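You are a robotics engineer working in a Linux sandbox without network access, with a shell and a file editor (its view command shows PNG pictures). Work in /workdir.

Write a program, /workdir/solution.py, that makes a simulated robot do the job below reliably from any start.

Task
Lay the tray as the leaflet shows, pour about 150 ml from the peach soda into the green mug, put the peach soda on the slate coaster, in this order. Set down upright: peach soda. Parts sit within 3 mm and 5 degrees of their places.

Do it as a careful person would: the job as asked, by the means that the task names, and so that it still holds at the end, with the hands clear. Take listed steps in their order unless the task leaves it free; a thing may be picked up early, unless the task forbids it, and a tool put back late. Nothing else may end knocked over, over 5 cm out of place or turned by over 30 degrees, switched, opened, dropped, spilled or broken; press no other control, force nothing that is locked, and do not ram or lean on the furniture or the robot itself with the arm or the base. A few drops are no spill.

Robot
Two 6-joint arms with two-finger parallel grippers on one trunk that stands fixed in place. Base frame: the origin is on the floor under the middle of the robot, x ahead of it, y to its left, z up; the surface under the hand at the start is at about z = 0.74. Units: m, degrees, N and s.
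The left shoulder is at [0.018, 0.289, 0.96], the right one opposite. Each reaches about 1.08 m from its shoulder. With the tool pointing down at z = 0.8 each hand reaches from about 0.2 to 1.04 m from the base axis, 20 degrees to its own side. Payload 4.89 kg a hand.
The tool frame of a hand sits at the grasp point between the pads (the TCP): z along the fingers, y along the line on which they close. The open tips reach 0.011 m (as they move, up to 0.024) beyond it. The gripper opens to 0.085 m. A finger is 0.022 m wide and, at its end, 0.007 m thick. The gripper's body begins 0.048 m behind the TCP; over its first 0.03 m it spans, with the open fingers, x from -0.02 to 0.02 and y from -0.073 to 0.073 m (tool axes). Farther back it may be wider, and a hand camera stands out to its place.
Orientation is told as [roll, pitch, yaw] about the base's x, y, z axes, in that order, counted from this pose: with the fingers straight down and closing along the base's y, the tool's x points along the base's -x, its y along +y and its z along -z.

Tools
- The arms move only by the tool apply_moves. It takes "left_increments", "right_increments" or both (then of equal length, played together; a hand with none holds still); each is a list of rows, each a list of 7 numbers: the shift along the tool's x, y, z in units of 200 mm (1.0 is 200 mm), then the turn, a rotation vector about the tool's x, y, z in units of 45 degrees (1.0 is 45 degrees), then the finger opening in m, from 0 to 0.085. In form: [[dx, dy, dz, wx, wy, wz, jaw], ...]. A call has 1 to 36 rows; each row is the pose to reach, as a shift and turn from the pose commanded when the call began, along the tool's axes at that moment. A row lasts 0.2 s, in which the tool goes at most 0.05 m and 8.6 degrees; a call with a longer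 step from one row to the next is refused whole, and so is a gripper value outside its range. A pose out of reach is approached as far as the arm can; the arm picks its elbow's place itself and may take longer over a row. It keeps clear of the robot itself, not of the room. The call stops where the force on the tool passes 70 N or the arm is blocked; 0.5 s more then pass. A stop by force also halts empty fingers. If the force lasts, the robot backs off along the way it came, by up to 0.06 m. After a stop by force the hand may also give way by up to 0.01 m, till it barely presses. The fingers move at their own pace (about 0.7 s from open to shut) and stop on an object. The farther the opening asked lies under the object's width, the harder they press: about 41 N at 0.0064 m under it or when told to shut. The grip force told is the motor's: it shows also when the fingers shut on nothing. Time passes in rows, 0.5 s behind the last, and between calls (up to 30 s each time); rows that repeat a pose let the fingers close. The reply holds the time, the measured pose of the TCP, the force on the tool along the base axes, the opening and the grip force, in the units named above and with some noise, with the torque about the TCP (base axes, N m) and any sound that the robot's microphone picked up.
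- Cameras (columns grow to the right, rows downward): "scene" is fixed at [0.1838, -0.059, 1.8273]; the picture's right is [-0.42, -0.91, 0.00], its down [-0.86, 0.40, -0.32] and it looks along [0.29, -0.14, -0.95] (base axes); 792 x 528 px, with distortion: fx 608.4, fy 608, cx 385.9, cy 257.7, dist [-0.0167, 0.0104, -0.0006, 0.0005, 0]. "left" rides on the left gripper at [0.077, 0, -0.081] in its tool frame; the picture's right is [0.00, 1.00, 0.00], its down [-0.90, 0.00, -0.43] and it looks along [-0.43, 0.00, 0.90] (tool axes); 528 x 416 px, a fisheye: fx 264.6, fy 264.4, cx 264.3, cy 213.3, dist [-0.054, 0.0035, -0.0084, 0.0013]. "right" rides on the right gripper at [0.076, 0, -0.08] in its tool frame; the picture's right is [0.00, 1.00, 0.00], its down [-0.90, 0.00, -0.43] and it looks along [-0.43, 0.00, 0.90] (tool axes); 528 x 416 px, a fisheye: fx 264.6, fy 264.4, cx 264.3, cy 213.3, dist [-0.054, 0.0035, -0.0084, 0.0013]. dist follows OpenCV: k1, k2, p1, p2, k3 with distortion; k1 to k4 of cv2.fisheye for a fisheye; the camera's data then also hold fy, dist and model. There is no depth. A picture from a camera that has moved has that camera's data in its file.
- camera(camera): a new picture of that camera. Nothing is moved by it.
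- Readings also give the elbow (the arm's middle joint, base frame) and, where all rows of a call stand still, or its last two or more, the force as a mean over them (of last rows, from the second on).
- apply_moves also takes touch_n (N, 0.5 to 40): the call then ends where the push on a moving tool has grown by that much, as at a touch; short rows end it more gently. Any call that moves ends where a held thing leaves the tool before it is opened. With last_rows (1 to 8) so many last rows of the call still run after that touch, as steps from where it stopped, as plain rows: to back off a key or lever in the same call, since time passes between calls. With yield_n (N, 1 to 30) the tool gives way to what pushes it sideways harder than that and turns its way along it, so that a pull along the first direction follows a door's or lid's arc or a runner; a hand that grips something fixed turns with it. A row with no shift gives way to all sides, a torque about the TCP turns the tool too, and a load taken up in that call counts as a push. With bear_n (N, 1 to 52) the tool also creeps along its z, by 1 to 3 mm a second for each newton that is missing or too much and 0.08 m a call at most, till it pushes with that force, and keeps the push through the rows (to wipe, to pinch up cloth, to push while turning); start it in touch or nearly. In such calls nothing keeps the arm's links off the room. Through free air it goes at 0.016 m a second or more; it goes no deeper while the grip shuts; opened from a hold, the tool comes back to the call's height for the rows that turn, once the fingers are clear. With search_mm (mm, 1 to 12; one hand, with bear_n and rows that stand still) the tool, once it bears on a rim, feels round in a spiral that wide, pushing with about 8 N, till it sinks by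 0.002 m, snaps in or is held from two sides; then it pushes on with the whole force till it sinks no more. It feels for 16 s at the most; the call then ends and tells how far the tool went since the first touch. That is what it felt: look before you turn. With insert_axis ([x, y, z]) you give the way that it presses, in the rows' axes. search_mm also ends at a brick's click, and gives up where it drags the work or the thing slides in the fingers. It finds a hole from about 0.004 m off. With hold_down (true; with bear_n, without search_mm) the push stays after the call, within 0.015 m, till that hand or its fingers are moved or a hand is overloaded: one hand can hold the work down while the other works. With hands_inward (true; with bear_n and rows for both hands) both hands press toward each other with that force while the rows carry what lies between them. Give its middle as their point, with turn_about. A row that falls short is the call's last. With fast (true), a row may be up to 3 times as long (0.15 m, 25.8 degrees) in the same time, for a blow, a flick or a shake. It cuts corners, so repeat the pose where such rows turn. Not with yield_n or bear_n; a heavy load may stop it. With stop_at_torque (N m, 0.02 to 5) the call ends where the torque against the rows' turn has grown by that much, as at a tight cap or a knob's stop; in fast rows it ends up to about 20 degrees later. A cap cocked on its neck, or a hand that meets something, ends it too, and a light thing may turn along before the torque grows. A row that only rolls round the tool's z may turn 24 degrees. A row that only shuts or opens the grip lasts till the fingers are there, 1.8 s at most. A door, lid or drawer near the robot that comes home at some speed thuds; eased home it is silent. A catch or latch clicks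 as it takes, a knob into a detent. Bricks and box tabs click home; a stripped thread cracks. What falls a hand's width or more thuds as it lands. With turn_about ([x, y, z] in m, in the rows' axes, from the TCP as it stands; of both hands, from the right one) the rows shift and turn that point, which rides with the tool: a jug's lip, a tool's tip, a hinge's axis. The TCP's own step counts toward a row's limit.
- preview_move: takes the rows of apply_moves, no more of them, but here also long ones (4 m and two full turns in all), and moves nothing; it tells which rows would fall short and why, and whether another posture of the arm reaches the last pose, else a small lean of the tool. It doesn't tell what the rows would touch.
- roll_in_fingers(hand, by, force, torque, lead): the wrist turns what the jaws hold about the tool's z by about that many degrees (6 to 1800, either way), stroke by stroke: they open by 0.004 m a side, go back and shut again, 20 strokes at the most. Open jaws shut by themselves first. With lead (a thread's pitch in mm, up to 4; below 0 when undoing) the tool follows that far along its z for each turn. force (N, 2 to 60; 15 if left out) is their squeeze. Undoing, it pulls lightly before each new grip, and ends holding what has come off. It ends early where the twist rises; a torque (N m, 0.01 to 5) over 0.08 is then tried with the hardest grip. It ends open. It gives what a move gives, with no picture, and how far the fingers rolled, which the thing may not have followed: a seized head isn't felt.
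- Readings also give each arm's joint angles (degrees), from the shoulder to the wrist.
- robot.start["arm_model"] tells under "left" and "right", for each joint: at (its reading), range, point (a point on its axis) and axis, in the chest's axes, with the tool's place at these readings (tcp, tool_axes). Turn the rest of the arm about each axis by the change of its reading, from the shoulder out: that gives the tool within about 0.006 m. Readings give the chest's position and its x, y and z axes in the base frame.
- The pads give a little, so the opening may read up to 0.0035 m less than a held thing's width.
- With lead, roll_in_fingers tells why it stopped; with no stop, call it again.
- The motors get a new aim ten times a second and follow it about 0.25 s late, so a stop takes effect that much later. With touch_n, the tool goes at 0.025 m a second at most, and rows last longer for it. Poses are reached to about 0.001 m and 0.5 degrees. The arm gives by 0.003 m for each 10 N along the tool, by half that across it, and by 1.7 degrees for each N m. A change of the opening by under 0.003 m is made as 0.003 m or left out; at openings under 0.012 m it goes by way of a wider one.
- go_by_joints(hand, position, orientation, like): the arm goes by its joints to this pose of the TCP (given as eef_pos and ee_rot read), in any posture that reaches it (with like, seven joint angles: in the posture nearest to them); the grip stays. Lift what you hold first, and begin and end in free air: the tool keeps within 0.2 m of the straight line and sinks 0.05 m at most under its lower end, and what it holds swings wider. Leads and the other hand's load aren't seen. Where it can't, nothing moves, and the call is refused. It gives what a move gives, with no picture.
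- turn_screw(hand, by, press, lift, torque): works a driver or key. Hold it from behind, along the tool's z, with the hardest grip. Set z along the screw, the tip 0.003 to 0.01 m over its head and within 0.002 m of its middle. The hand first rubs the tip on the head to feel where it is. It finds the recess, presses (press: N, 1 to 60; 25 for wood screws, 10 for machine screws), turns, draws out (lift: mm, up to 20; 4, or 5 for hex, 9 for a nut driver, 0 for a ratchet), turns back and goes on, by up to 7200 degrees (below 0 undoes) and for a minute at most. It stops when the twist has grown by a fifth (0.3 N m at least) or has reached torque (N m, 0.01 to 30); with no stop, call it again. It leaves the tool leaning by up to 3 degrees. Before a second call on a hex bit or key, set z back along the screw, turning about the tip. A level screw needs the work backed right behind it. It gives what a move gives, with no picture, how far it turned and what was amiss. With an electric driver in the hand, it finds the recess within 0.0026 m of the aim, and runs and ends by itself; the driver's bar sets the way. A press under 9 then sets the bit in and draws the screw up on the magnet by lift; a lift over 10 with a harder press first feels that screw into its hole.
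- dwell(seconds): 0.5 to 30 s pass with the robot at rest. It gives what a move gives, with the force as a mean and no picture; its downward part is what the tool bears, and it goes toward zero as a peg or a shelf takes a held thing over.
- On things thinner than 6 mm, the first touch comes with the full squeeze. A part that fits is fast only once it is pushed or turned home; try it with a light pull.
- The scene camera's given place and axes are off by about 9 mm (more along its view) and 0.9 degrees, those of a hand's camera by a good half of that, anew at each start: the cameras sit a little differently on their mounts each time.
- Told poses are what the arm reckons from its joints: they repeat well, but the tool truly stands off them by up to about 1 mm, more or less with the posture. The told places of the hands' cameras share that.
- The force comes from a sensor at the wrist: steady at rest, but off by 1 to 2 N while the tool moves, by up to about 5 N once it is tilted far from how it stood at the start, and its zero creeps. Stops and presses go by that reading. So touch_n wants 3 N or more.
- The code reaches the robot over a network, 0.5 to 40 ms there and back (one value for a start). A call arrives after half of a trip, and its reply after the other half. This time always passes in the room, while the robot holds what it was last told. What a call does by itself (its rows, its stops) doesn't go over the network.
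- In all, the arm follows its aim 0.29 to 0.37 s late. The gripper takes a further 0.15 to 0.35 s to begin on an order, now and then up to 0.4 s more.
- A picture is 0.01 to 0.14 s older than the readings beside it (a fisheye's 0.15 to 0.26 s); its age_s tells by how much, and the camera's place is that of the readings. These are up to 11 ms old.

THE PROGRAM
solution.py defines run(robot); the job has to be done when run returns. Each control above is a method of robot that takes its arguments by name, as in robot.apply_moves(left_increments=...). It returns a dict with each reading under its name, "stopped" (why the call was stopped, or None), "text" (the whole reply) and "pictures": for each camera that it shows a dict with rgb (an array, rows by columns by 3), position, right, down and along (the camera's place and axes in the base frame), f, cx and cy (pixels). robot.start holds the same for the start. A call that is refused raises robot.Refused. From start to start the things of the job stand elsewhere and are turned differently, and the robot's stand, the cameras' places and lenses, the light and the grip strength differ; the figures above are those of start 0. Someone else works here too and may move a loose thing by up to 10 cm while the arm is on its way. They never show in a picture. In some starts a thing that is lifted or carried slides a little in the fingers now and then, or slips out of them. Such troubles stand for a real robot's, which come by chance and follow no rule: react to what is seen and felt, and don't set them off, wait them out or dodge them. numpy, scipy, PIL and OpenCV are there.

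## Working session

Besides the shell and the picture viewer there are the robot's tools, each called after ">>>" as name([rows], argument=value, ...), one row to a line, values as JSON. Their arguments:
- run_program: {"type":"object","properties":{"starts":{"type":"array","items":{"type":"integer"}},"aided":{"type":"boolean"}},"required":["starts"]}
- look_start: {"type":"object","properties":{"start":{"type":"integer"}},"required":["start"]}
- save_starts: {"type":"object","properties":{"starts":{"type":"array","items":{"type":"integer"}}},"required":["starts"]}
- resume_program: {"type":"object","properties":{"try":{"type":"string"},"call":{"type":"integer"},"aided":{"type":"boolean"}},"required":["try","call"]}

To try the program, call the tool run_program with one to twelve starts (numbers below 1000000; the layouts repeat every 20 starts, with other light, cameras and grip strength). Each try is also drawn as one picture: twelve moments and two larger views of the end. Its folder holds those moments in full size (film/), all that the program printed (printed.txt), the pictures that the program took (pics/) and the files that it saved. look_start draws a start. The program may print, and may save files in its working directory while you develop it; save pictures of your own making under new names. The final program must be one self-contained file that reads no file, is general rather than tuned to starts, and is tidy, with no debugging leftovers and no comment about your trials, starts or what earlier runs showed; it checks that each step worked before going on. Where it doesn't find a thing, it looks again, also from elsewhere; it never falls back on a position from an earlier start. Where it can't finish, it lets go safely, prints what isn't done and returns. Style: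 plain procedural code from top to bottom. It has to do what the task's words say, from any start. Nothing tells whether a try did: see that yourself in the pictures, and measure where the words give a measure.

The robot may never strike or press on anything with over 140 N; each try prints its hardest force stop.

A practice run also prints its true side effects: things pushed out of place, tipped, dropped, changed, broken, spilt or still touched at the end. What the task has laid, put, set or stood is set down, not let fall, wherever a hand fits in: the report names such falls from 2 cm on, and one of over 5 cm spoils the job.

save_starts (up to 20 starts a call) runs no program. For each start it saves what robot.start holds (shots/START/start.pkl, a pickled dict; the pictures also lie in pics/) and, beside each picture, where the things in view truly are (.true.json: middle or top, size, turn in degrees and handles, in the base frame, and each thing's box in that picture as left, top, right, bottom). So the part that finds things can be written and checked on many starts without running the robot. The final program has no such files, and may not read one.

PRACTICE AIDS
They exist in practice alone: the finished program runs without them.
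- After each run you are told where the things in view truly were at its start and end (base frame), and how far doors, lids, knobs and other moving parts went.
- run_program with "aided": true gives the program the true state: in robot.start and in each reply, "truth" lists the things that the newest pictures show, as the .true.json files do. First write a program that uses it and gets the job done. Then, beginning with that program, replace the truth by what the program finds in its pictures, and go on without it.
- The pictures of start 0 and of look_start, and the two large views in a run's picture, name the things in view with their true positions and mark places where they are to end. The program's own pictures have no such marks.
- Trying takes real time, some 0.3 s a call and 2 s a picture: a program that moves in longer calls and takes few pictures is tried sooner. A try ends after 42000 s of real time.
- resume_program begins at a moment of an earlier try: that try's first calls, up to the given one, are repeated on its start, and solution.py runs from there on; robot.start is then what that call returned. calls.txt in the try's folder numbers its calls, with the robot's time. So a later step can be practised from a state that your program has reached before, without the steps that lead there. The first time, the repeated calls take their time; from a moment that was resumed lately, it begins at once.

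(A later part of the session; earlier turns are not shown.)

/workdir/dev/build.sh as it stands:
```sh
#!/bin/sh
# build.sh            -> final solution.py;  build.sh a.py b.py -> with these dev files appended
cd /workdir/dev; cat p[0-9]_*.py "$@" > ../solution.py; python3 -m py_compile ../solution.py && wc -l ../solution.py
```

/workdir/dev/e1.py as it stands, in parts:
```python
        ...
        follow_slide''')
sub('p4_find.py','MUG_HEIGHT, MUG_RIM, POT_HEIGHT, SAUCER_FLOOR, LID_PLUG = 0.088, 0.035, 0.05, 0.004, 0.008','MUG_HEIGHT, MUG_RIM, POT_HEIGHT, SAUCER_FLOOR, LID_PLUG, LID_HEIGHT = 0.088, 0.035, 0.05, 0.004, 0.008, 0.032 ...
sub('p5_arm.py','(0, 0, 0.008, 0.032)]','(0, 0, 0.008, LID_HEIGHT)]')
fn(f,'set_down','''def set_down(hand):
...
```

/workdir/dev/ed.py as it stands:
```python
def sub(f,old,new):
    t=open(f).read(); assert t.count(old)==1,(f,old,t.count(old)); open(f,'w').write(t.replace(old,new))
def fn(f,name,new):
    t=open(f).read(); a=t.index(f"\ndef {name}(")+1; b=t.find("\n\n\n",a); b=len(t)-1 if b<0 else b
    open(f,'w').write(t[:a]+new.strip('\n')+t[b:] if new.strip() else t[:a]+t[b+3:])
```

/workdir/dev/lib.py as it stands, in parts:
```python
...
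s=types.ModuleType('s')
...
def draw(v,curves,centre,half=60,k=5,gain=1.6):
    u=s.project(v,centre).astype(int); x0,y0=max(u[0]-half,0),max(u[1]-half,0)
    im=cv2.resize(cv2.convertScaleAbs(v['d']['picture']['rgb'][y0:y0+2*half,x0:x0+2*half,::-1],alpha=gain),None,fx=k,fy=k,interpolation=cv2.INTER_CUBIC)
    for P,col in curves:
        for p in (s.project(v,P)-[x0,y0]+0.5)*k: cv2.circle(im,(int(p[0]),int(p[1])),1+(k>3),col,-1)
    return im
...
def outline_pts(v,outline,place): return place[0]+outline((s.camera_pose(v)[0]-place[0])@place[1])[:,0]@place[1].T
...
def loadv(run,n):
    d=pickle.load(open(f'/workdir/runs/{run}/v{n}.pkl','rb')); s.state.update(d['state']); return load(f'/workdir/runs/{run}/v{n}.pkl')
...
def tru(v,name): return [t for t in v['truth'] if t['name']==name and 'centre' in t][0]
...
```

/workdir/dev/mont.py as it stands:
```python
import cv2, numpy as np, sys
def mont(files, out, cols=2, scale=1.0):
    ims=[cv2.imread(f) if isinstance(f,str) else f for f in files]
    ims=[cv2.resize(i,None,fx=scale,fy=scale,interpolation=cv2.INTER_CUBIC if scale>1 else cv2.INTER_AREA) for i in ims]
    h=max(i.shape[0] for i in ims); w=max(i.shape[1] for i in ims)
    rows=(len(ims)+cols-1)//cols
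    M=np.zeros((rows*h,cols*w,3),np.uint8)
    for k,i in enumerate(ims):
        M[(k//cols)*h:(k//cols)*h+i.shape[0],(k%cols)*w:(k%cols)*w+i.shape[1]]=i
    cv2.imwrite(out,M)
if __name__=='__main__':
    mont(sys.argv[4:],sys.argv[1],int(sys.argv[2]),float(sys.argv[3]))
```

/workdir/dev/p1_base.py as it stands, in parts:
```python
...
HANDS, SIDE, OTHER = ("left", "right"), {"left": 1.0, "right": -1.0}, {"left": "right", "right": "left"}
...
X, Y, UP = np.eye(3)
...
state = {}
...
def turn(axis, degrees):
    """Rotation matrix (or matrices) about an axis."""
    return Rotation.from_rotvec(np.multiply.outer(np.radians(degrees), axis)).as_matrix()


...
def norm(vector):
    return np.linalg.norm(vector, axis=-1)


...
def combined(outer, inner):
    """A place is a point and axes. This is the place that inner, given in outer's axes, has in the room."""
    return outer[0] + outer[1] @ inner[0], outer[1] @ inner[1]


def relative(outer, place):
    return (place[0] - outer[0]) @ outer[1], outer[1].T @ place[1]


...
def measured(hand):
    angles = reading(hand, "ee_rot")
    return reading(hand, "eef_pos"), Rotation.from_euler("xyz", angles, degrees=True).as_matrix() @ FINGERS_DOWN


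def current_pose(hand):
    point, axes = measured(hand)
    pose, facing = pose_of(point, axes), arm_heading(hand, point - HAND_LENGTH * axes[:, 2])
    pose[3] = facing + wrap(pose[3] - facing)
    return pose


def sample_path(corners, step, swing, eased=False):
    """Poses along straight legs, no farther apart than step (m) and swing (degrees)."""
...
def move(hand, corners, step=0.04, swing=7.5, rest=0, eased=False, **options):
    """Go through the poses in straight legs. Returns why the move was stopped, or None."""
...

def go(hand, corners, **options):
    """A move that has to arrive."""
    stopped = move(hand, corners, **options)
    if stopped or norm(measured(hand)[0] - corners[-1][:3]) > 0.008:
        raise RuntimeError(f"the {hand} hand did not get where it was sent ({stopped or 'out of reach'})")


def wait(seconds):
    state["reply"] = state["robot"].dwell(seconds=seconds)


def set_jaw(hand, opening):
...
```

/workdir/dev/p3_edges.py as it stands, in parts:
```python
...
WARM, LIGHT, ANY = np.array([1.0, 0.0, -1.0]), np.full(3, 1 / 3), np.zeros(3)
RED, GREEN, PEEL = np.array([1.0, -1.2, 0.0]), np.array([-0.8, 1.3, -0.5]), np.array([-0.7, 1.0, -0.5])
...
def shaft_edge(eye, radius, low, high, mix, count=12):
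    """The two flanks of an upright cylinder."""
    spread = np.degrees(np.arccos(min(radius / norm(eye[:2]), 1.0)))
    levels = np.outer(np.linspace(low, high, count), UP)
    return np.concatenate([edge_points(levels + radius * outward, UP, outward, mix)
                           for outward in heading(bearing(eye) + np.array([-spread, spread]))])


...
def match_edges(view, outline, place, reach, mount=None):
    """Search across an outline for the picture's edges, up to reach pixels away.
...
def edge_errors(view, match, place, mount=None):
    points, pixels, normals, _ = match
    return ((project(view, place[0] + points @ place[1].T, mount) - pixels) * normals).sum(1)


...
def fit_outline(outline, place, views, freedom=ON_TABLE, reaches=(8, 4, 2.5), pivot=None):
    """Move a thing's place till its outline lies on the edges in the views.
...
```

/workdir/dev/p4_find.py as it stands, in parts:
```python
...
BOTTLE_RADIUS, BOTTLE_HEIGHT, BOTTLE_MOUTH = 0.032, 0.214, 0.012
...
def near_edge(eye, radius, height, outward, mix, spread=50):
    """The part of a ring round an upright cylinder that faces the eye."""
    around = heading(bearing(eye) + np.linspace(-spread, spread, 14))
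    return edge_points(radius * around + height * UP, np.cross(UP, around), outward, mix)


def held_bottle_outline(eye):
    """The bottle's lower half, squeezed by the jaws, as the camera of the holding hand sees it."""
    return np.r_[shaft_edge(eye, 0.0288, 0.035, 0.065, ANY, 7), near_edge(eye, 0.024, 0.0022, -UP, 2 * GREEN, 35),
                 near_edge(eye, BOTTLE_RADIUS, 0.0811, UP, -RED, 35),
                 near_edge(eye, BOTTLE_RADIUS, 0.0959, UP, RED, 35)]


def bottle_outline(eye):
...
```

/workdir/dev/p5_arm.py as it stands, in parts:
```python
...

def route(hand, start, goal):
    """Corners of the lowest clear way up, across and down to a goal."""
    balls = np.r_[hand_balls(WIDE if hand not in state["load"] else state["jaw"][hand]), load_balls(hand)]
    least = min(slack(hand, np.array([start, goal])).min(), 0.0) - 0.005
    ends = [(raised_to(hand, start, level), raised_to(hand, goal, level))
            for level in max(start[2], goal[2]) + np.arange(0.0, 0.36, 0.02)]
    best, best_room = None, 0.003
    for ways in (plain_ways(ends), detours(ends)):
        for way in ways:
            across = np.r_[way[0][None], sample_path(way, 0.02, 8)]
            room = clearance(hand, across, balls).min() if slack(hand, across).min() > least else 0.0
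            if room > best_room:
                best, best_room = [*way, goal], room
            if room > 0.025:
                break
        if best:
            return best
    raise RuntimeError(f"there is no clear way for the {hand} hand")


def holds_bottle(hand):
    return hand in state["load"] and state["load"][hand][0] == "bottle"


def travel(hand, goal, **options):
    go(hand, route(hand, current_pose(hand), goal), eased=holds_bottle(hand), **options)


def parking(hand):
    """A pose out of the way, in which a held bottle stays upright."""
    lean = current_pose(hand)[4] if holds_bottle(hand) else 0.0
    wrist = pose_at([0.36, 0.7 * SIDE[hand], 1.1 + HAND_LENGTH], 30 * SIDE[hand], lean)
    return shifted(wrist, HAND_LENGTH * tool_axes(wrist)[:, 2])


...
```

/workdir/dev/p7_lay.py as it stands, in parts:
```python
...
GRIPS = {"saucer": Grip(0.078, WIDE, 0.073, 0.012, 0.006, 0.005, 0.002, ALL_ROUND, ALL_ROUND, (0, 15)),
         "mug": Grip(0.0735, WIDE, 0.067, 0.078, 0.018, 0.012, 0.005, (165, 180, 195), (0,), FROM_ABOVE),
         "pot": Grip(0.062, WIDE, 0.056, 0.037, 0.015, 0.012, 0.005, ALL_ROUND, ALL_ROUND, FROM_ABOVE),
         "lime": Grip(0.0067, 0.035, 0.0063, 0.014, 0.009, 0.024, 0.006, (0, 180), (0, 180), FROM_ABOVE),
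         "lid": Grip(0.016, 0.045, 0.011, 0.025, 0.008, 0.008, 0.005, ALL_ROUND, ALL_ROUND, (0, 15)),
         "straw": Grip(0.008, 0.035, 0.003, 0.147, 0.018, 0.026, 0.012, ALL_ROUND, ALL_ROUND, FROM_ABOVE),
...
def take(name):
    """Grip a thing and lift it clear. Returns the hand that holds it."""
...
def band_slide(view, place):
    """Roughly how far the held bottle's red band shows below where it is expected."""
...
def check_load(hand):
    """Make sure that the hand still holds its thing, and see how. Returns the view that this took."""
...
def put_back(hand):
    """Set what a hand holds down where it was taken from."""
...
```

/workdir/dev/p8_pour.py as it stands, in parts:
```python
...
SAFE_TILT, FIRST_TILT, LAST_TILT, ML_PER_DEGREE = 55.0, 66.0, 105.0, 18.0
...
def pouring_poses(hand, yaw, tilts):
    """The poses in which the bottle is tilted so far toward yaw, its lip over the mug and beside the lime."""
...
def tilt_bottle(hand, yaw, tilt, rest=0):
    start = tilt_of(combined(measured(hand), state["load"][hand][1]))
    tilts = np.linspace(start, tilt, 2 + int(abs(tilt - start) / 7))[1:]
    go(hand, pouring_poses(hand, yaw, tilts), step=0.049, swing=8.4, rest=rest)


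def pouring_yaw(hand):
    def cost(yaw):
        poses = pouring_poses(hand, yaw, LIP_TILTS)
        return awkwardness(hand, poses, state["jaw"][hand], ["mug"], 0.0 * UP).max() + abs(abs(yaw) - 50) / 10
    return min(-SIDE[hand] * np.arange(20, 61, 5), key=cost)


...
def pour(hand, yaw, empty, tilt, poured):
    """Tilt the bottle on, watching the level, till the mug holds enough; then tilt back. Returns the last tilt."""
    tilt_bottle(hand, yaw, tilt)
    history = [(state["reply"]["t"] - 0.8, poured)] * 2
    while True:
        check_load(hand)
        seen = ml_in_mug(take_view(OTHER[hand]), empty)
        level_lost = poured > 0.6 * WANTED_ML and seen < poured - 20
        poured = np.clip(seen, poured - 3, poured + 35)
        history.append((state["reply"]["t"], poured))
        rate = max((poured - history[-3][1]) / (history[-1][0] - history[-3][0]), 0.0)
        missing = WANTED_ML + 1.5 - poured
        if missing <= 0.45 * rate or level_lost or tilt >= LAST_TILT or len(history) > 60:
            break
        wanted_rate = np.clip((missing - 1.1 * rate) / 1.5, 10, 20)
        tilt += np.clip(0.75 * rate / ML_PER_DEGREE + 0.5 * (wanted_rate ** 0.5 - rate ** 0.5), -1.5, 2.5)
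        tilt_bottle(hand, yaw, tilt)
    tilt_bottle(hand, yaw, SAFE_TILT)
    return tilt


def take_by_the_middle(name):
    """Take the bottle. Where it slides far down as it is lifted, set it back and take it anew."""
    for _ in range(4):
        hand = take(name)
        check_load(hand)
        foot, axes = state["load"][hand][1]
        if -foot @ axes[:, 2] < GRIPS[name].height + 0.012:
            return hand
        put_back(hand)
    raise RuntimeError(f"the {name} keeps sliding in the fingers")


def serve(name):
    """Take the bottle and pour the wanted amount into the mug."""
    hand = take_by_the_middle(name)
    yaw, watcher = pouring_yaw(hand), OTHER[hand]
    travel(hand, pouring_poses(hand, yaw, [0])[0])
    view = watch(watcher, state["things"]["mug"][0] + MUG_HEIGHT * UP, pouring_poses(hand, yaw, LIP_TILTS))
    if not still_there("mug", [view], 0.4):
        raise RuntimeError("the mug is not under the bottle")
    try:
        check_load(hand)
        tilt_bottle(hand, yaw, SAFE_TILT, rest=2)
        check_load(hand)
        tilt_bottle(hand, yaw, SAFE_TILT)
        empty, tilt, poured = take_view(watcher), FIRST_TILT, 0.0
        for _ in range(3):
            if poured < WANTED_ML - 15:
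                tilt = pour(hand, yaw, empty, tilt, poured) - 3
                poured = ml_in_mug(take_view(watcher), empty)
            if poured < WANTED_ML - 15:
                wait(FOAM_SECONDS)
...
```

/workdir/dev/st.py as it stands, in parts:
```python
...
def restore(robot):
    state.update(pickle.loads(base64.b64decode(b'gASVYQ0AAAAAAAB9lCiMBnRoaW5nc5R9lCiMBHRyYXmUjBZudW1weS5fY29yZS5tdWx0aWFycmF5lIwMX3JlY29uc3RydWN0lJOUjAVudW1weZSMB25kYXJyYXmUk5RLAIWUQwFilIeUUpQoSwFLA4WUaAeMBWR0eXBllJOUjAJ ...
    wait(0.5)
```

```bash
cd /workdir; for r in 124 134; do echo == $r; awk '/FAKE SLIDE/,0' runs/026_start$r/log.txt | grep -v -E "view v|jaw" | cut -c1-330; done; for r in 125 127; do echo == $r; awk '/FAKE coaster/,0' runs/026_start$r/log.txt | grep -v -E "view v|jaw|route" | cut -c1-140; done
```

```text
== 124
  54.3 !!FAKE SLIDE
  58.0 !!SLID bottle [20.3  1.4  8.2] ttilt 0
  61.3   load bottle q 0.80 d [20.2  0.   9.2] [ 739.8 -403.4  866.6] tilt 1.3 yaw 11.5 | err [-1.2 -0.4  0.6] ttilt 1
  61.3 !!put back
  61.3   route right 3 z 0.878 to [ 733.1 -404.7  878.4   11.7   65.4    0. ]
  65.1   move right off [-0.4  0.3 -0.3] F [-0.1  4.6 -3.5]  
  66.6   move right off [0.4 0.1 8.5] F [-0.1  4.7 -3.6] TOUCH 
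  66.6   lower [0.4 0.1 0.5] [11.7 65.4  0. ]
  70.5 plan bottle 1 ('right', 65, 0)
  70.5   route right 3 z 0.992 to [ 707.4 -409.9  968.6   11.4   65.     0. ]
  72.2   there bottle q 0.79 [ 739.8 -403.2  847.6] tilt 0.2 yaw 11.4 | err [-1.2 -0.2  0.6] ttilt 0
  73.9   there bottle q 0.76 [ 739.7 -403.4  847.8] tilt 0.2 yaw 11.4 | err [-1.3 -0.4  0.8] ttilt 0
  78.2   move right off [ 0.4 -0.3 -0. ] F [0.1 4.7 0. ]  
  82.5   load bottle q 0.76 d [0. 0. 0.] [ 739.8 -402.8  866.4] tilt 0.2 yaw 11.4 | err [-2.2 -0.8  0.4] ttilt 1
  82.5   route right 3 z 1.0 to [ 610.2   -1.1 1000.    50.    65.     0. ]
  88.2 FAKE coaster [ 27.3 -61.6   0. ]
  88.2   route right 3 z 1.0 to [ 852.1 -349.7  863.3   -0.1   65.     0. ]
  94.5 !!SLID bottle [ 2.1 -0.4 -1. ] ttilt 3
  94.5   load bottle q 0.70 d [0. 0. 0.] [ 855.7 -348.9  879.4] tilt 0.3 yaw 0.0 | err [0.7 0.1 2.4] ttilt 3
  94.5 !!NOT there coaster q 0.00 [ 855.9 -349.7  744. ] tilt 0.0 yaw -3.1 | err [ 25.9 -62.7   0. ] ttilt 0
  94.5 spot coaster True [ 829.4 -286.5  744. ] tilt 0.0 yaw -3.2 | err [-0.6  0.5  0. ] ttilt 0
  94.5   route right 3 z 0.883 to [ 826.7 -289.3  863.3   44.9   65.     0. ]
  98.8   load bottle q 0.83 d [0. 0. 0.] [ 829.  -287.5  881. ] tilt 0.4 yaw 44.8 | err [-0.   0.5  3. ] ttilt 3
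  98.8   there coaster q 0.59 [ 828.9 -287.1  744. ] tilt 0.0 yaw -2.9 | err [-1.1 -0.1  0. ] ttilt 0
 101.0   move right off [ 0.8 -0.  -0.3] F [-1.2  5.3 -3.7]  
 102.1   move right off [ 0.6  0.4 11.9] F [-1.2  5.5 -3. ] TOUCH 
 102.1   lower [0.6 0.4 3.9] [44.9 65.   0. ]
 106.2   route right 3 z 1.05 to [ 829.4 -286.5 1050.     0.     0.     0. ]
 110.1   there coaster q 0.67 [ 832.6 -287.6  744. ] tilt 0.0 yaw -3.1 | err [ 2.6 -0.6  0. ] ttilt 0
 110.1   there bottle q 0.83 [ 833.6 -283.6  855.1] tilt 0.0 yaw 44.8 | err [-0.4 -0.6  0.1] ttilt 0
 110.1 SITS bottle 0.58 [1.  3.9 0.1] tilt 0.0
 110.1   route right 3 z 1.1 to [ 360. -700. 1100.  -30.    0.    0.]
== 134
  56.6 !!FAKE SLIDE
  60.4 !!SLID bottle [21.4 -0.2 11.1] ttilt 0
  63.1   load bottle q 0.78 d [22.3  0.   9.3] [ 459.5 -409.9  866.1] tilt 0.7 yaw 62.5 | err [-0.5 -1.9  0.1] ttilt 0
  63.1 !!put back
  63.1   route right 3 z 0.879 to [ 459.  -414.   879.4   62.5   65.6    0. ]
  66.8   move right off [ 0.4 -0.5  0. ] F [ 0.8  0.1 -3.9]  
  68.4   move right off [-0.3  0.3  8.5] F [ 0.7  0.1 -4.1] TOUCH 
  68.4   lower [-0.3  0.3  0.5] [62.5 65.6  0. ]
  72.3 plan bottle 2 ('right', 65, 0)
  72.3   route right 3 z 0.992 to [ 446.3 -437.6  968.3   62.5   65.     0. ]
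  74.1   there bottle q 0.81 [ 461.1 -408.5  847.7] tilt 0.3 yaw 62.6 | err [-0.9 -1.5  0.7] ttilt 0
  75.8   there bottle q 0.72 [ 461.4 -408.3  847.2] tilt 0.3 yaw 62.6 | err [-0.6 -1.3  0.2] ttilt 0
  80.1   move right off [ 0.  -0.4 -0.2] F [ 0.7 -0.1 -1.4]  
  84.6   load bottle q 0.76 d [0. 0. 0.] [ 462.4 -408.1  866.1] tilt 0.3 yaw 62.6 | err [-0.6 -1.1  0.1] ttilt 0
  84.6   route right 3 z 1.0 to [ 560.3   -1.1 1000.    50.    65.     0. ]
  90.4 !!SLID bottle [34.   0.2 11.5] ttilt 11
  90.4 FAKE coaster [-78.1  16.8   0. ]
  90.4   route right 3 z 1.0 to [ 629.7 -365.   863.2   -0.1   64.7    0. ]
  96.3 !!SLID bottle [-2.3  0.  -1.8] ttilt 12
  96.3   load bottle q 0.46 d [0. 0. 0.] [ 633.  -366.3  885.9] tilt 0.8 yaw -0.4 | err [ 3.  -0.3 32.9] ttilt 12
  96.3 !!NOT there coaster q 0.03 [ 634.1 -365.   744. ] tilt 0.0 yaw 10.5 | err [-78.9  16.    0. ] ttilt 0
  96.3 spot coaster False [ 634.1 -365.   744. ] tilt 0.0 yaw 10.5 | err [-78.9  16.    0. ] ttilt 0
  96.3   route right 3 z 1.242 to [ 550.7 -810.1 1241.7  -30.    65.5    0. ]
== 125
  88.5 FAKE coaster [-54.5  64.8   0. ]
  93.6   load bottle q 0.74 d [0. 0. 0.] [ 573.1 -172.9  879.9] tilt 0.3 yaw 15.3 | err [-0.9  0.1 -0.1] ttilt 0
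  93.6 !!NOT there coaster q 0.03 [ 573.6 -172.9  744. ] tilt 0.0 yaw 6.9 | err [-54.4  66.1   0. ] ttilt 0
  93.6 spot coaster True [ 627.6 -237.8  744. ] tilt 0.0 yaw 7.2 | err [-0.4  1.2  0. ] ttilt 0
  96.7   load bottle q 0.70 d [0. 0. 0.] [ 627.5 -238.6  880.3] tilt 0.1 yaw -0.1 | err [-1.5  0.4  0.3] ttilt 0
  96.7   there coaster q 0.31 [ 630.9 -238.7  744. ] tilt 0.0 yaw 8.3 | err [2.9 0.3 0. ] ttilt 0
  98.8   move right off [ 0.6  0.2 -0.2] F [ 3.1 -1.3 -4.7]  
 100.2   move right off [ 0.2 -0.2  7.8] F [ 3.5 -1.3 -4.1] TOUCH 
 100.2   lower [ 0.2 -0.2 -0.2] [ 0.1 64.8  0. ]
 107.7   there coaster q 0.70 [ 623.4 -238.8  744. ] tilt 0.0 yaw 6.8 | err [-4.6  0.2  0. ] ttilt 0
 107.7   there bottle q 0.79 [ 629.  -238.   855.1] tilt 0.0 yaw 0.4 | err [-0.   1.   0.1] ttilt 0
 107.7 !!SITS NOT bottle 0.81 [5.6 0.9 0.1] tilt 0.0
 107.7 plan bottle 0 ('right', 65, 0)
 111.2   there bottle q 0.89 [ 628.3 -238.5  854.8] tilt 0.0 yaw 0.4 | err [-0.7  0.5 -0.2] ttilt 0
 112.8   there bottle q 0.78 [ 628.4 -238.7  854.9] tilt 0.0 yaw 0.4 | err [-0.6  0.3 -0.1] ttilt 0
 117.0   move right off [ 0.3 -0.4 -0.1] F [ 3.3 -1.8 -0.5]  
 124.1   load bottle q 0.72 d [0. 0. 0.] [ 623.5 -238.7  879.2] tilt 0.2 yaw 0.0 | err [-1.5  0.3 -0.8] ttilt 0
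 124.1   there coaster q 0.43 [ 625.6 -239.   744. ] tilt 0.0 yaw 6.4 | err [-2.4 -0.   0. ] ttilt 0
 125.9   move right off [0.2 0.3 0.5] F [ 3.1 -1.4 -4.7]  
 127.5   move right off [-0.2 -0.3  8.2] F [ 3.8 -1.4 -4.2] TOUCH 
 127.5   lower [-0.2 -0.3  0.2] [ 0.1 64.9  0. ]
 135.0   there coaster q 0.64 [ 625.3 -238.7  744. ] tilt 0.0 yaw 6.6 | err [-2.7  0.3  0. ] ttilt 0
 135.0   there bottle q 0.81 [ 624.1 -238.2  855.1] tilt 0.0 yaw 0.6 | err [0.1 0.8 0.1] ttilt 0
 135.0 SITS bottle 0.19 [-1.2  0.4  0.1] tilt 0.0
== 127
 116.7 FAKE coaster [-59.   28.7   0. ]
 122.8   load bottle q 0.74 d [0. 0. 0.] [ 619.  -404.8  880.5] tilt 0.1 yaw 14.8 | err [-2.  -0.8  0.5] ttilt 0
 122.8 !!NOT there coaster q 0.03 [ 620.5 -403.9  744. ] tilt 0.0 yaw -4.8 | err [-59.5  28.1   0. ] ttilt 0
 122.8 spot coaster True [ 680.5 -432.   744. ] tilt 0.0 yaw -4.5 | err [0.5 0.  0. ] ttilt 0
 126.0   load bottle q 0.74 d [0. 0. 0.] [ 680.5 -432.   880.7] tilt 0.3 yaw -0.2 | err [-1.5 -0.   0.7] ttilt 0
 126.0   there coaster q 0.74 [ 680.  -431.8  744. ] tilt 0.0 yaw -4.6 | err [0.  0.2 0. ] ttilt 0
 128.2   move right off [ 0.3 -0.  -0. ] F [ 3.1 -2.2 -4.2]  
 129.8   move right off [-0.2  0.1  8.7] F [ 3.7 -2.  -3.9] TOUCH 
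 129.8   lower [-0.2  0.1  0.7] [-0.1 64.8  0. ]
 137.2   there coaster q 0.73 [ 680.4 -432.6  744. ] tilt 0.0 yaw -4.5 | err [ 0.4 -0.6  0. ] ttilt 0
 137.2   there bottle q 0.85 [ 682.  -432.2  855.1] tilt 0.0 yaw -0.1 | err [-0.  -0.2  0.1] ttilt 0
 137.2 SITS bottle 0.23 [1.6 0.4 0.1] tilt 0.0
```

```bash
cd /workdir/dev; tail -5 ../runs/026_start134/calls.txt; grep "view v" ../runs/026_start134/log.txt | tail -2; cat t18.py; cat mkstate.py
```

```text
45 84.6 s camera
46 90.4 s apply_moves
47 96.3 s apply_moves
48 96.3 s camera
49 104.5 s apply_moves
  84.6 view v14 right
  96.3 view v15 right
from lib import *
import time,re
so=s.search_outline; Q=[]
def so2(*a,**k):
    r=so(*a,**k); Q.append(r[1]); return r
s.search_outline=so2
for d in sorted(glob.glob('../runs/'+sys.argv[1])):
    run=d.split('/')[-1]; R=[]
    for n in views_before(run,'load bottle'):
        v=loadv(run,n); h=v['hand']
        try: t=tru(v,'peach soda')
        except: continue
        pl=s.combined(v['tool'],s.state['load'][h][1]); b=s.band_slide(v,pl); Q.clear()
        t0=time.process_time(); s.follow_bottle(h,v); dt=time.process_time()-t0
        p=s.combined(v['tool'],s.state['load'][h][1]); e=(p[0]+.107*p[1][:,2]-t['centre'])@p[1]*1000
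        R.append((b*1000,max(Q),dt,s.tilt_of(p)-t['tilt'],*e))
        if abs(b)>.005 or max(Q)<.5 or abs(R[-1][3])>4 or abs(e[2])>5: print('   ',n,np.array(R[-1]))
    if R: R=np.array(R); print(run,len(R),'band',R[:,0].min().round(),R[:,0].max().round(),'q',R[:,1].min().round(2),'dt',R[:,2].max().round(2),'tilt',np.abs(R[:,3]).max().round(1),'err',np.abs(R[:,4:]).max(0))
# mkstate.py RUN N : writes st.py, which restores the program's state as it was at view N
import pickle,sys,base64
d=pickle.load(open(f'/workdir/runs/{sys.argv[1]}/v{sys.argv[2]}.pkl','rb'))
open('st.py','w').write(f"\nimport base64\ndef restore(robot):\n    state.update(pickle.loads(base64.b64decode({base64.b64encode(pickle.dumps(d['state']))})),robot=robot,reply=robot.start)\n    wait(0.5)\n")
```

```bash
cd /workdir/dev; cat > t24.py <<'EOF'
from lib import *
ims=[]
for n in (14,15):
    v=loadv('026_start134',n); h=v['hand']; t=tru(v,'peach soda')
    pl=s.combined(v['tool'],s.state['load'][h][1]); print(s.band_slide(v,pl), v['opening'])
    best=None
    ax=pl[1]@s.turn(s.Y,(t['tilt']-0.8)*(1 if n==15 else 0))
    tp=(np.array(t['centre'])-.107*ax[:,2],ax)
    ax2=pl[1]@s.turn(s.Y,-(t['tilt'])*(1 if n==15 else 0)); tp2=(np.array(t['centre'])-.107*ax2[:,2],ax2)
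    print(s.relative(tp,v['tool'])[0]*1000,s.relative(tp2,v['tool'])[0]*1000)
    ims.append(draw(v,[(outline_pts(v,s.held_bottle_outline,tp),(0,255,0)),(outline_pts(v,s.held_bottle_outline,tp2),(255,0,0))],v['tool'][0]+0.0*s.UP,half=200,k=2,gain=1.3))
cv2.imwrite('/tmp/a1.png',np.hstack([i[:min(j.shape[0] for j in ims)] for i in ims]))
s.state['reply']=v['d']['reply']; r=s.route(h,s.current_pose(h),s.parking(h)); print(np.array(r)); print(len(s.sample_path([s.current_pose(h),*r],.04,7.5,True)))
EOF
OMP_NUM_THREADS=1 python3 t24.py
```

```text
-1.734723475976807e-17 0.058
[-5.63  0.08 90.33] [-5.63  0.08 90.33]
0.03799999999999995 0.0588
[ -3.99  -0.13 122.64] [  2.49  -0.13 122.94]
[[  0.63  -0.37   1.24  -0.36  65.5    0.29]
 [  0.55  -0.81   1.24 -30.    65.5    0.  ]
 [  0.55  -0.81   1.24 -30.    65.5    0.  ]]
35
```

View /tmp/a1.png

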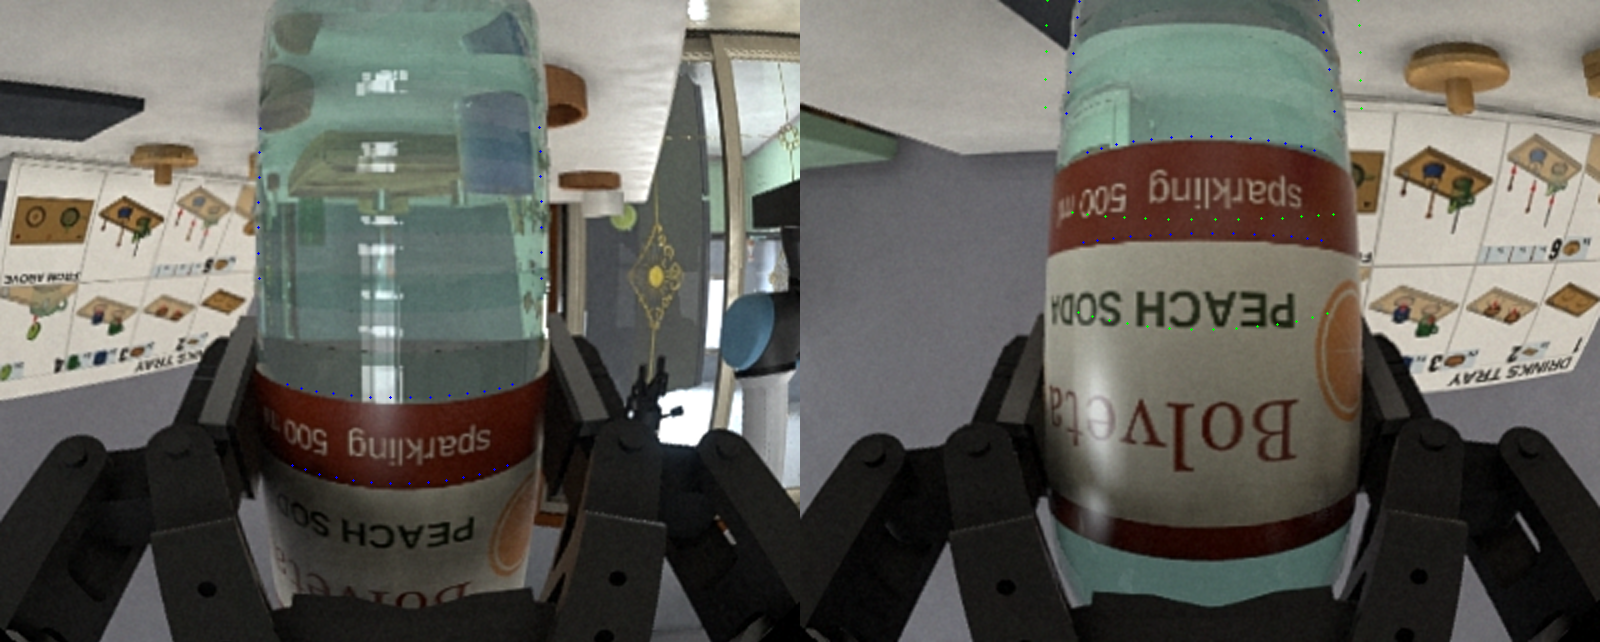

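```bash
cd /workdir/dev; python3 mkstate.py 026_start134 15; cat > x14.py <<'EOF'

def run(robot):
    restore(robot); h='right'; g=parking(h); r=route(h,current_pose(h),g)
    print(move(h,r,eased=True)); print(state['reply']['text']); print((current_pose(h)-g)*[1000,1000,1000,1,1,1])
    for k in range(3): wait(0.5); print((current_pose(h)-g)*[1000,1000,1000,1,1,1])
EOF
./build.sh hooks.py st.py x14.py
```

```text
1885 ../solution.py
```

>>> resume_program(try="026_start134", call=48, aided=true)

```text
start 134: the program ran to its end; ended at 108 s after 5 calls; force stops 0; side effects: sv bottle is still touched; picture: runs/027_start134/film.png
truly, at the start (base frame, m): cork saucer middle [0.473, 0.14, 0.748], turned 52.0 degrees; cork saucer middle [0.477, -0.255, 0.748], turned 17.0 degrees; green mug middle [0.642, 0.314, 0.784], turned 107.0 degrees; lime slice middle [0.438, 0.402, 0.78], turned -1.0 degrees; olive pot middle [0.583, -0.251, 0.765], turned -121.0 degrees; olive pot lid middle [0.775, -0.222, 0.756], turned 139.0 degrees; steel straw middle [0.755, 0.25, 0.826], turned -117.0 degrees; stirrer middle [0.8, 0.339, 0.816], turned -117.0 degrees; olive pick middle [0.777, 0.295, 0.792], turned -117.0 degrees; peach soda middle [0.462, -0.409, 0.847], turned -12.0 degrees; slate coaster top [0.713, -0.381, 0.748], turned 101.0 degrees; garnish dish middle [0.473, 0.401, 0.76], turned -91.0 degrees; drinks tray middle [0.64, 0.0, 0.76], turned -90.0 degrees
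truly, at the end (base frame, m): cork saucer middle [0.473, 0.14, 0.748], turned 52.0 degrees; cork saucer middle [0.477, -0.255, 0.748], turned 17.0 degrees; green mug middle [0.642, 0.314, 0.784], turned 107.0 degrees; lime slice middle [0.438, 0.402, 0.78], turned -1.0 degrees; olive pot middle [0.583, -0.251, 0.765], turned -121.0 degrees; olive pot lid middle [0.775, -0.222, 0.756], turned 139.0 degrees; steel straw middle [0.755, 0.25, 0.826], turned -117.0 degrees; stirrer middle [0.8, 0.339, 0.816], turned -117.0 degrees; olive pick middle [0.777, 0.295, 0.792], turned -117.0 degrees; peach soda middle [0.56, -0.809, 1.222], turned -105.0 degrees; slate coaster top [0.713, -0.381, 0.748], turned 101.0 degrees
None
t: 105.1
left_eef_pos: [0.36, 0.7, 1.1015]
left_ee_rot: [0.3, 0.3, 30.0]
left_ft_force: [0.0, 0.4, 0.2]
left_moment: [-0.05, -0.02, -0.01]
left_opening: 0.0853
left_grip_force: 0.0
left_joint angles: [-61.8, -13.9, 0.0, 108.1, 94.2, 90.4, -31.9]
left_elbow: [0.018, 0.3271, 1.373]
right_eef_pos: [0.5591, -0.8087, 1.2379]
right_ee_rot: [-1.6, -65.1, -28.2]
right_ft_force: [-1.2, 1.2, -4.9]
right_moment: [-0.11, -0.25, -0.06]
right_opening: 0.0584
right_grip_force: 13.3
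right_joint angles: [-60.8, -3.0, 0.0, 112.8, 171.4, 62.3, -14.9]
right_elbow: [0.055, -0.397, 1.3841]
right joints allow a turn about the tool's z of: [190.0, -160.0]
chest position: [0.0001, -0.0002, 0.96]
chest axes: [[1.0, 0.0, -0.0001], [0.0, 1.0, 0.0001], [0.0001, -0.0001, 1.0]]
[ 8.4  1.4 -3.8  0.3 -0.4 -0.7]
[ 8.5  1.5 -3.8  0.3 -0.4 -0.7]
[ 8.5  1.5 -3.8  0.3 -0.4 -0.7]
[ 8.5  1.5 -3.8  0.3 -0.4 -0.7]
```

```bash
cd /workdir/dev; python3 - <<'EOF'
from ed import *
fn('p1_base.py','go','''def go(hand, corners, **options):
    """A move that has to arrive. A long one may end a little off, and is then finished."""
    for way in (corners, corners[-1:]):
        stopped = move(hand, way, **options)
        miss = norm(measured(hand)[0] - corners[-1][:3])
        if stopped or miss > 0.025:
            break
        if miss < 0.008:
            return
    raise RuntimeError(f"the {hand} hand did not get where it was sent ({stopped or 'out of reach'})")
''')
fn('p4_find.py','held_bottle_outline','''def held_bottle_outline(eye):
    """The bottle's body, squeezed by the jaws, as the camera of the holding hand sees it."""
    bands = [near_edge(eye, BOTTLE_RADIUS, height, UP, mix, 35)
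             for height, mix in ((0.0811, -RED), (0.0959, RED), (0.1376, LIGHT), (0.1429, RED))]
    return np.concatenate([shaft_edge(eye, 0.0288, 0.035, 0.065, ANY, 7),
                           near_edge(eye, 0.024, 0.0022, -UP, 2 * GREEN, 35), *bands])
''')
sub('p5_arm.py','            if room > 0.025:','            if room > (0.055 if holds_bottle(hand) else 0.025):')
fn('p5_arm.py','holds_bottle','')
sub('p5_arm.py','def route(hand, start, goal):','''def holds_bottle(hand):
    return hand in state["load"] and state["load"][hand][0] == "bottle"


def route(hand, start, goal):''')
fn('p8_pour.py','take_by_the_middle','''def held_by_the_middle(hand):
    check_load(hand)
    foot, axes = state["load"][hand][1]
    return -foot @ axes[:, 2] < GRIPS["bottle"].height + 0.012


def fetch(name):
    """Bring the bottle to the mug. Where it slides far down on the way, set it back and take it anew."""
    for _ in range(4):
        hand = take(name)
        if held_by_the_middle(hand):
            yaw = pouring_yaw(hand)
            travel(hand, pouring_poses(hand, yaw, [0])[0], rest=2)
            if held_by_the_middle(hand):
                return hand, yaw
        put_back(hand)
    raise RuntimeError(f"the {name} keeps sliding in the fingers")
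''')
sub('p8_pour.py','''    hand = take_by_the_middle(name)
    yaw, watcher = pouring_yaw(hand), OTHER[hand]
    travel(hand, pouring_poses(hand, yaw, [0])[0], eased=True)
''','''    hand, yaw = fetch(name)
    watcher = OTHER[hand]
''')
sub('p8_pour.py','''    try:
        check_load(hand)
        tilt_bottle(hand, yaw, SAFE_TILT, rest=2)''','''    try:
        tilt_bottle(hand, yaw, SAFE_TILT, rest=2)''')
EOF
OMP_NUM_THREADS=1 python3 t18.py '026*' & OMP_NUM_THREADS=1 python3 t18.py '01[68]*' > /tmp/o2; wait; cat /tmp/o2
```

```text
    11 [22.    0.8   0.24  0.32 -1.28 -0.11  0.6 ]
026_start124 4 band -0.0 22.0 q 0.7 dt 0.24 tilt 2.7 err [2.28 0.43 2.98]
    11 [22.    0.62  0.49  0.13 -2.2  -0.29  0.45]
026_start125 5 band -0.0 22.0 q 0.62 dt 0.49 tilt 0.3 err [2.2  0.41 0.81]
    11 [30.    0.7   0.28  1.09 -2.04  0.21  0.11]
026_start127 4 band -0.0 30.0 q 0.7 dt 0.28 tilt 1.1 err [2.18 0.5  0.69]
    11 [18.    0.91  0.26  0.46 -2.05  0.28 -1.13]
026_start128 2 band -0.0 18.0 q 0.73 dt 0.26 tilt 0.5 err [2.05 0.28 1.42]
    11 [24.    0.78  0.24  0.72 -1.92 -0.42  0.05]
    15 [ 38.     0.3    0.55 -11.16   3.5   -0.13  32.91]
026_start134 3 band -0.0 38.0 q 0.3 dt 0.55 tilt 11.2 err [ 3.5   0.42 32.91]
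016_start69 22 band -0.0 2.0 q 0.67 dt 0.22 tilt 0.5 err [1.73 0.93 1.02]
016_start70 20 band -0.0 -0.0 q 0.67 dt 0.19 tilt 0.5 err [2.03 0.78 1.7 ]
016_start71 21 band -0.0 2.0 q 0.57 dt 0.27 tilt 2.6 err [2.5  0.84 1.81]
016_start72 23 band -0.0 -0.0 q 0.69 dt 0.03 tilt 3.2 err [1.46 1.1  1.23]
016_start73 22 band -0.0 -0.0 q 0.67 dt 0.19 tilt 3.1 err [0.79 1.73 1.23]
    91 [ 8.    0.89  0.11 -1.4   0.58 -1.02  0.18]
016_start74 21 band -0.0 8.0 q 0.56 dt 0.26 tilt 1.4 err [1.98 1.17 0.74]
    49 [-0.    0.63  0.24  4.28 -0.26  0.06 -2.25]
016_start75 21 band -0.0 -0.0 q 0.63 dt 0.24 tilt 4.3 err [1.35 0.75 2.25]
016_start76 22 band -0.0 -0.0 q 0.61 dt 0.27 tilt 3.3 err [1.63 0.77 1.82]
016_start77 19 band -0.0 -0.0 q 0.63 dt 0.26 tilt 0.5 err [2.74 0.62 0.54]
016_start88 24 band -0.0 2.0 q 0.54 dt 0.27 tilt 3.9 err [2.72 0.84 1.53]
018_start111 3 band -0.0 -0.0 q 0.67 dt 0.26 tilt 0.6 err [1.47 0.36 0.67]
018_start112 3 band -0.0 -0.0 q 0.62 dt 0.22 tilt 0.3 err [1.6  0.69 1.45]
018_start113 3 band 2.0 2.0 q 0.59 dt 0.2 tilt 3.3 err [0.78 1.01 1.91]
    74 [20.    0.61  0.44  0.4  -1.91 -0.37  1.32]
    75 [22.    0.8   0.29  0.55 -2.01 -0.42  0.91]
    78 [30.    0.66  0.48 -0.41  2.    0.03  1.47]
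    79 [30.    0.78  0.28 -1.14  0.51  0.09  1.16]
    80 [28.    0.72  0.27 -1.69  0.52 -0.36  1.24]
    81 [28.    0.77  0.25 -1.85  0.7  -0.01  1.3 ]
018_start114 6 band 20.0 30.0 q 0.61 dt 0.48 tilt 1.8 err [2.01 0.42 1.47]
018_start115 3 band 2.0 4.0 q 0.63 dt 0.23 tilt 1.0 err [1.01 0.38 2.91]
    87 [-0.    0.59  0.26  4.48 -0.13 -1.28 -2.47]
018_start117 3 band -0.0 -0.0 q 0.59 dt 0.26 tilt 4.5 err [1.55 1.28 2.47]
018_start118 3 band -0.0 -0.0 q 0.61 dt 0.25 tilt 0.4 err [2.02 0.34 1.09]
018_start119 3 band -0.0 -0.0 q 0.65 dt 0.21 tilt 0.6 err [2.07 0.81 1.35]Traceback (most recent call last):
  File "<stdin>", line 45, in <module>
  File "/workdir/dev/ed.py", line 2, in sub
    t=open(f).read(); assert t.count(old)==1,(f,old,t.count(old)); open(f,'w').write(t.replace(old,new))
                             ^^^^^^^^^^^^^^^
AssertionError: ('p8_pour.py', '    hand = take_by_the_middle(name)\n    yaw, watcher = pouring_yaw(hand), OTHER[hand]\n    travel(hand, pouring_poses(hand, yaw, [0])[0], eased=True)\n', 0)
```

```bash
cd /workdir/dev; python3 - <<'EOF'
from ed import *
sub('p8_pour.py','''    hand = take_by_the_middle(name)
    yaw, watcher = pouring_yaw(hand), OTHER[hand]
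    travel(hand, pouring_poses(hand, yaw, [0])[0])
''','''    hand, yaw = fetch(name)
    watcher = OTHER[hand]
''')
sub('p8_pour.py','''    try:
        check_load(hand)
        tilt_bottle(hand, yaw, SAFE_TILT, rest=2)''','''    try:
        tilt_bottle(hand, yaw, SAFE_TILT, rest=2)''')
EOF
cat > t25.py <<'EOF'
from lib import *
np.set_printoptions(precision=1)
def resid(v,pl,reach=6):
    m=s.match_edges(v,s.held_bottle_outline,pl,reach); e=s.edge_errors(v,m,pl); z=m[0][:,2]
    out=[]
    for lo,hi in ((0,.01),(.03,.07),(.08,.082),(.095,.097),(.137,.139),(.142,.144)):
        k=(z>lo)&(z<hi); out.append(f"{k.sum()}:{np.median(e[k]):.1f}/{e[k].std():.1f}" if k.any() else '-')
    return m[3],out
for run,n,tl in (('026_start134',15,-12),('026_start127',11,0),('026_start125',11,0),('026_start134',11,0),('018_start114',79,0),('026_start134',14,0)):
    v=loadv(run,n); h=v['hand']; t=tru(v,'peach soda'); pl=s.combined(v['tool'],s.state['load'][h][1])
    ax=pl[1]@s.turn(s.Y,tl); tp=(np.array(t['centre'])-.107*ax[:,2],ax)
    closing=v['tool'][1][:,1]; across,_,up=ax.T; still=np.zeros(3)
    print(run,n,'true',resid(v,tp))
    for a in (.0005,.003):
        fr=np.array([np.r_[0.004 * up, still], np.r_[0.001 * closing, still], np.r_[a * across, still],np.r_[still, 0.12 * closing], np.r_[still, 0.002 * across]]).T
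        p,q=s.fit_outline(s.held_bottle_outline,tp,[v],fr,(14,6,2.5),v['tool'][0]); r=s.relative(tp,p)
        print('   fit',a,round(q,2),(r[0]+.107*r[1][:,2]-[0,0,.107])*1000,round(np.degrees(r[1][0,2]),1),resid(v,p))
EOF
OMP_NUM_THREADS=1 python3 t25.py
```

```text
026_start134 15 true (79, ['11:-2.4/2.7', '14:-3.8/1.3', '14:-1.9/0.3', '14:-3.7/0.7', '14:-2.2/0.7', '9:-2.8/0.6'])
   fit 0.0005 0.71 [-0.4 -0.3 -0.2] 2.7 (70, ['14:1.2/2.2', '14:-1.2/1.7', '14:-0.2/0.5', '14:0.1/0.5', '13:0.4/0.5', '1:-1.5/0.0'])
   fit 0.003 0.72 [-0.3 -0.3 -0.3] 2.7 (71, ['14:1.2/2.2', '14:-1.2/1.7', '14:-0.1/0.5', '14:0.1/0.5', '13:0.1/0.5', '2:-1.0/0.6'])
026_start127 11 true (70, ['14:-3.5/2.6', '14:-0.7/1.8', '14:-1.1/0.3', '14:-2.2/0.4', '14:-2.4/0.7', '-'])
   fit 0.0005 0.73 [-1. -0. -0.] 1.2 (70, ['14:0.1/2.1', '14:0.4/1.5', '14:0.3/0.5', '14:-0.1/0.3', '14:-0.7/0.5', '-'])
   fit 0.003 0.8 [-1.4 -0.   0. ] 1.0 (70, ['14:0.1/2.1', '14:0.5/1.5', '14:0.1/0.5', '14:-0.0/0.3', '14:-0.1/0.6', '-'])
026_start125 11 true (64, ['10:-1.8/0.7', '14:-0.1/2.2', '14:-1.8/0.2', '13:-2.4/0.4', '13:-0.8/0.9', '-'])
   fit 0.0005 0.85 [-0.3 -0.8  0.1] 0.8 (59, ['6:-0.1/0.2', '14:0.9/1.2', '14:0.1/0.3', '12:-0.1/0.4', '13:-0.2/0.6', '-'])
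   fit 0.003 0.81 [-0.5 -0.8  0.1] 0.8 (59, ['6:-0.0/0.2', '14:1.0/1.2', '14:0.0/0.3', '12:-0.1/0.3', '13:-0.0/0.6', '-'])
026_start134 11 true (55, ['13:-2.9/3.4', '14:-3.3/2.1', '14:-1.0/0.3', '13:-2.3/0.4', '-', '-'])
   fit 0.0005 0.76 [-0.6  1.  -0.2] 1.1 (56, ['10:0.1/0.6', '14:-0.6/1.9', '14:0.4/0.4', '13:-0.4/0.2', '1:-0.9/0.0', '-'])
   fit 0.003 0.76 [-2.1  0.6  0.1] 0.3 (54, ['9:0.1/0.4', '14:-0.7/1.2', '14:-0.0/0.4', '12:0.1/0.3', '-', '-'])
018_start114 79 true (54, ['-', '4:5.3/4.0', '5:-4.5/2.6', '2:-5.4/0.1', '-', '-'])
   fit 0.0005 0.41 [1.1 0.  8.7] -9.8 (55, ['14:-3.4/2.3', '14:-0.0/2.4', '10:-0.1/1.7', '5:2.4/2.3', '-', '-'])
   fit 0.003 0.43 [1.5 0.  8.7] -9.8 (55, ['14:-4.3/2.3', '14:-0.2/2.1', '10:-0.2/1.7', '5:2.0/2.3', '-', '-'])
026_start134 14 true (54, ['14:-1.7/1.1', '14:-2.4/2.6', '12:-2.7/0.4', '14:-2.7/0.7', '-', '-'])
   fit 0.0005 0.76 [0.1 0.9 0.1] 1.3 (55, ['13:0.1/0.9', '14:-1.3/2.7', '13:0.3/0.3', '14:-0.3/0.4', '-', '-'])
   fit 0.003 0.74 [-0.5  0.9  0.1] 0.9 (55, ['13:0.1/0.9', '14:-1.6/2.4', '13:0.1/0.3', '14:-0.0/0.5', '-', '-'])
```

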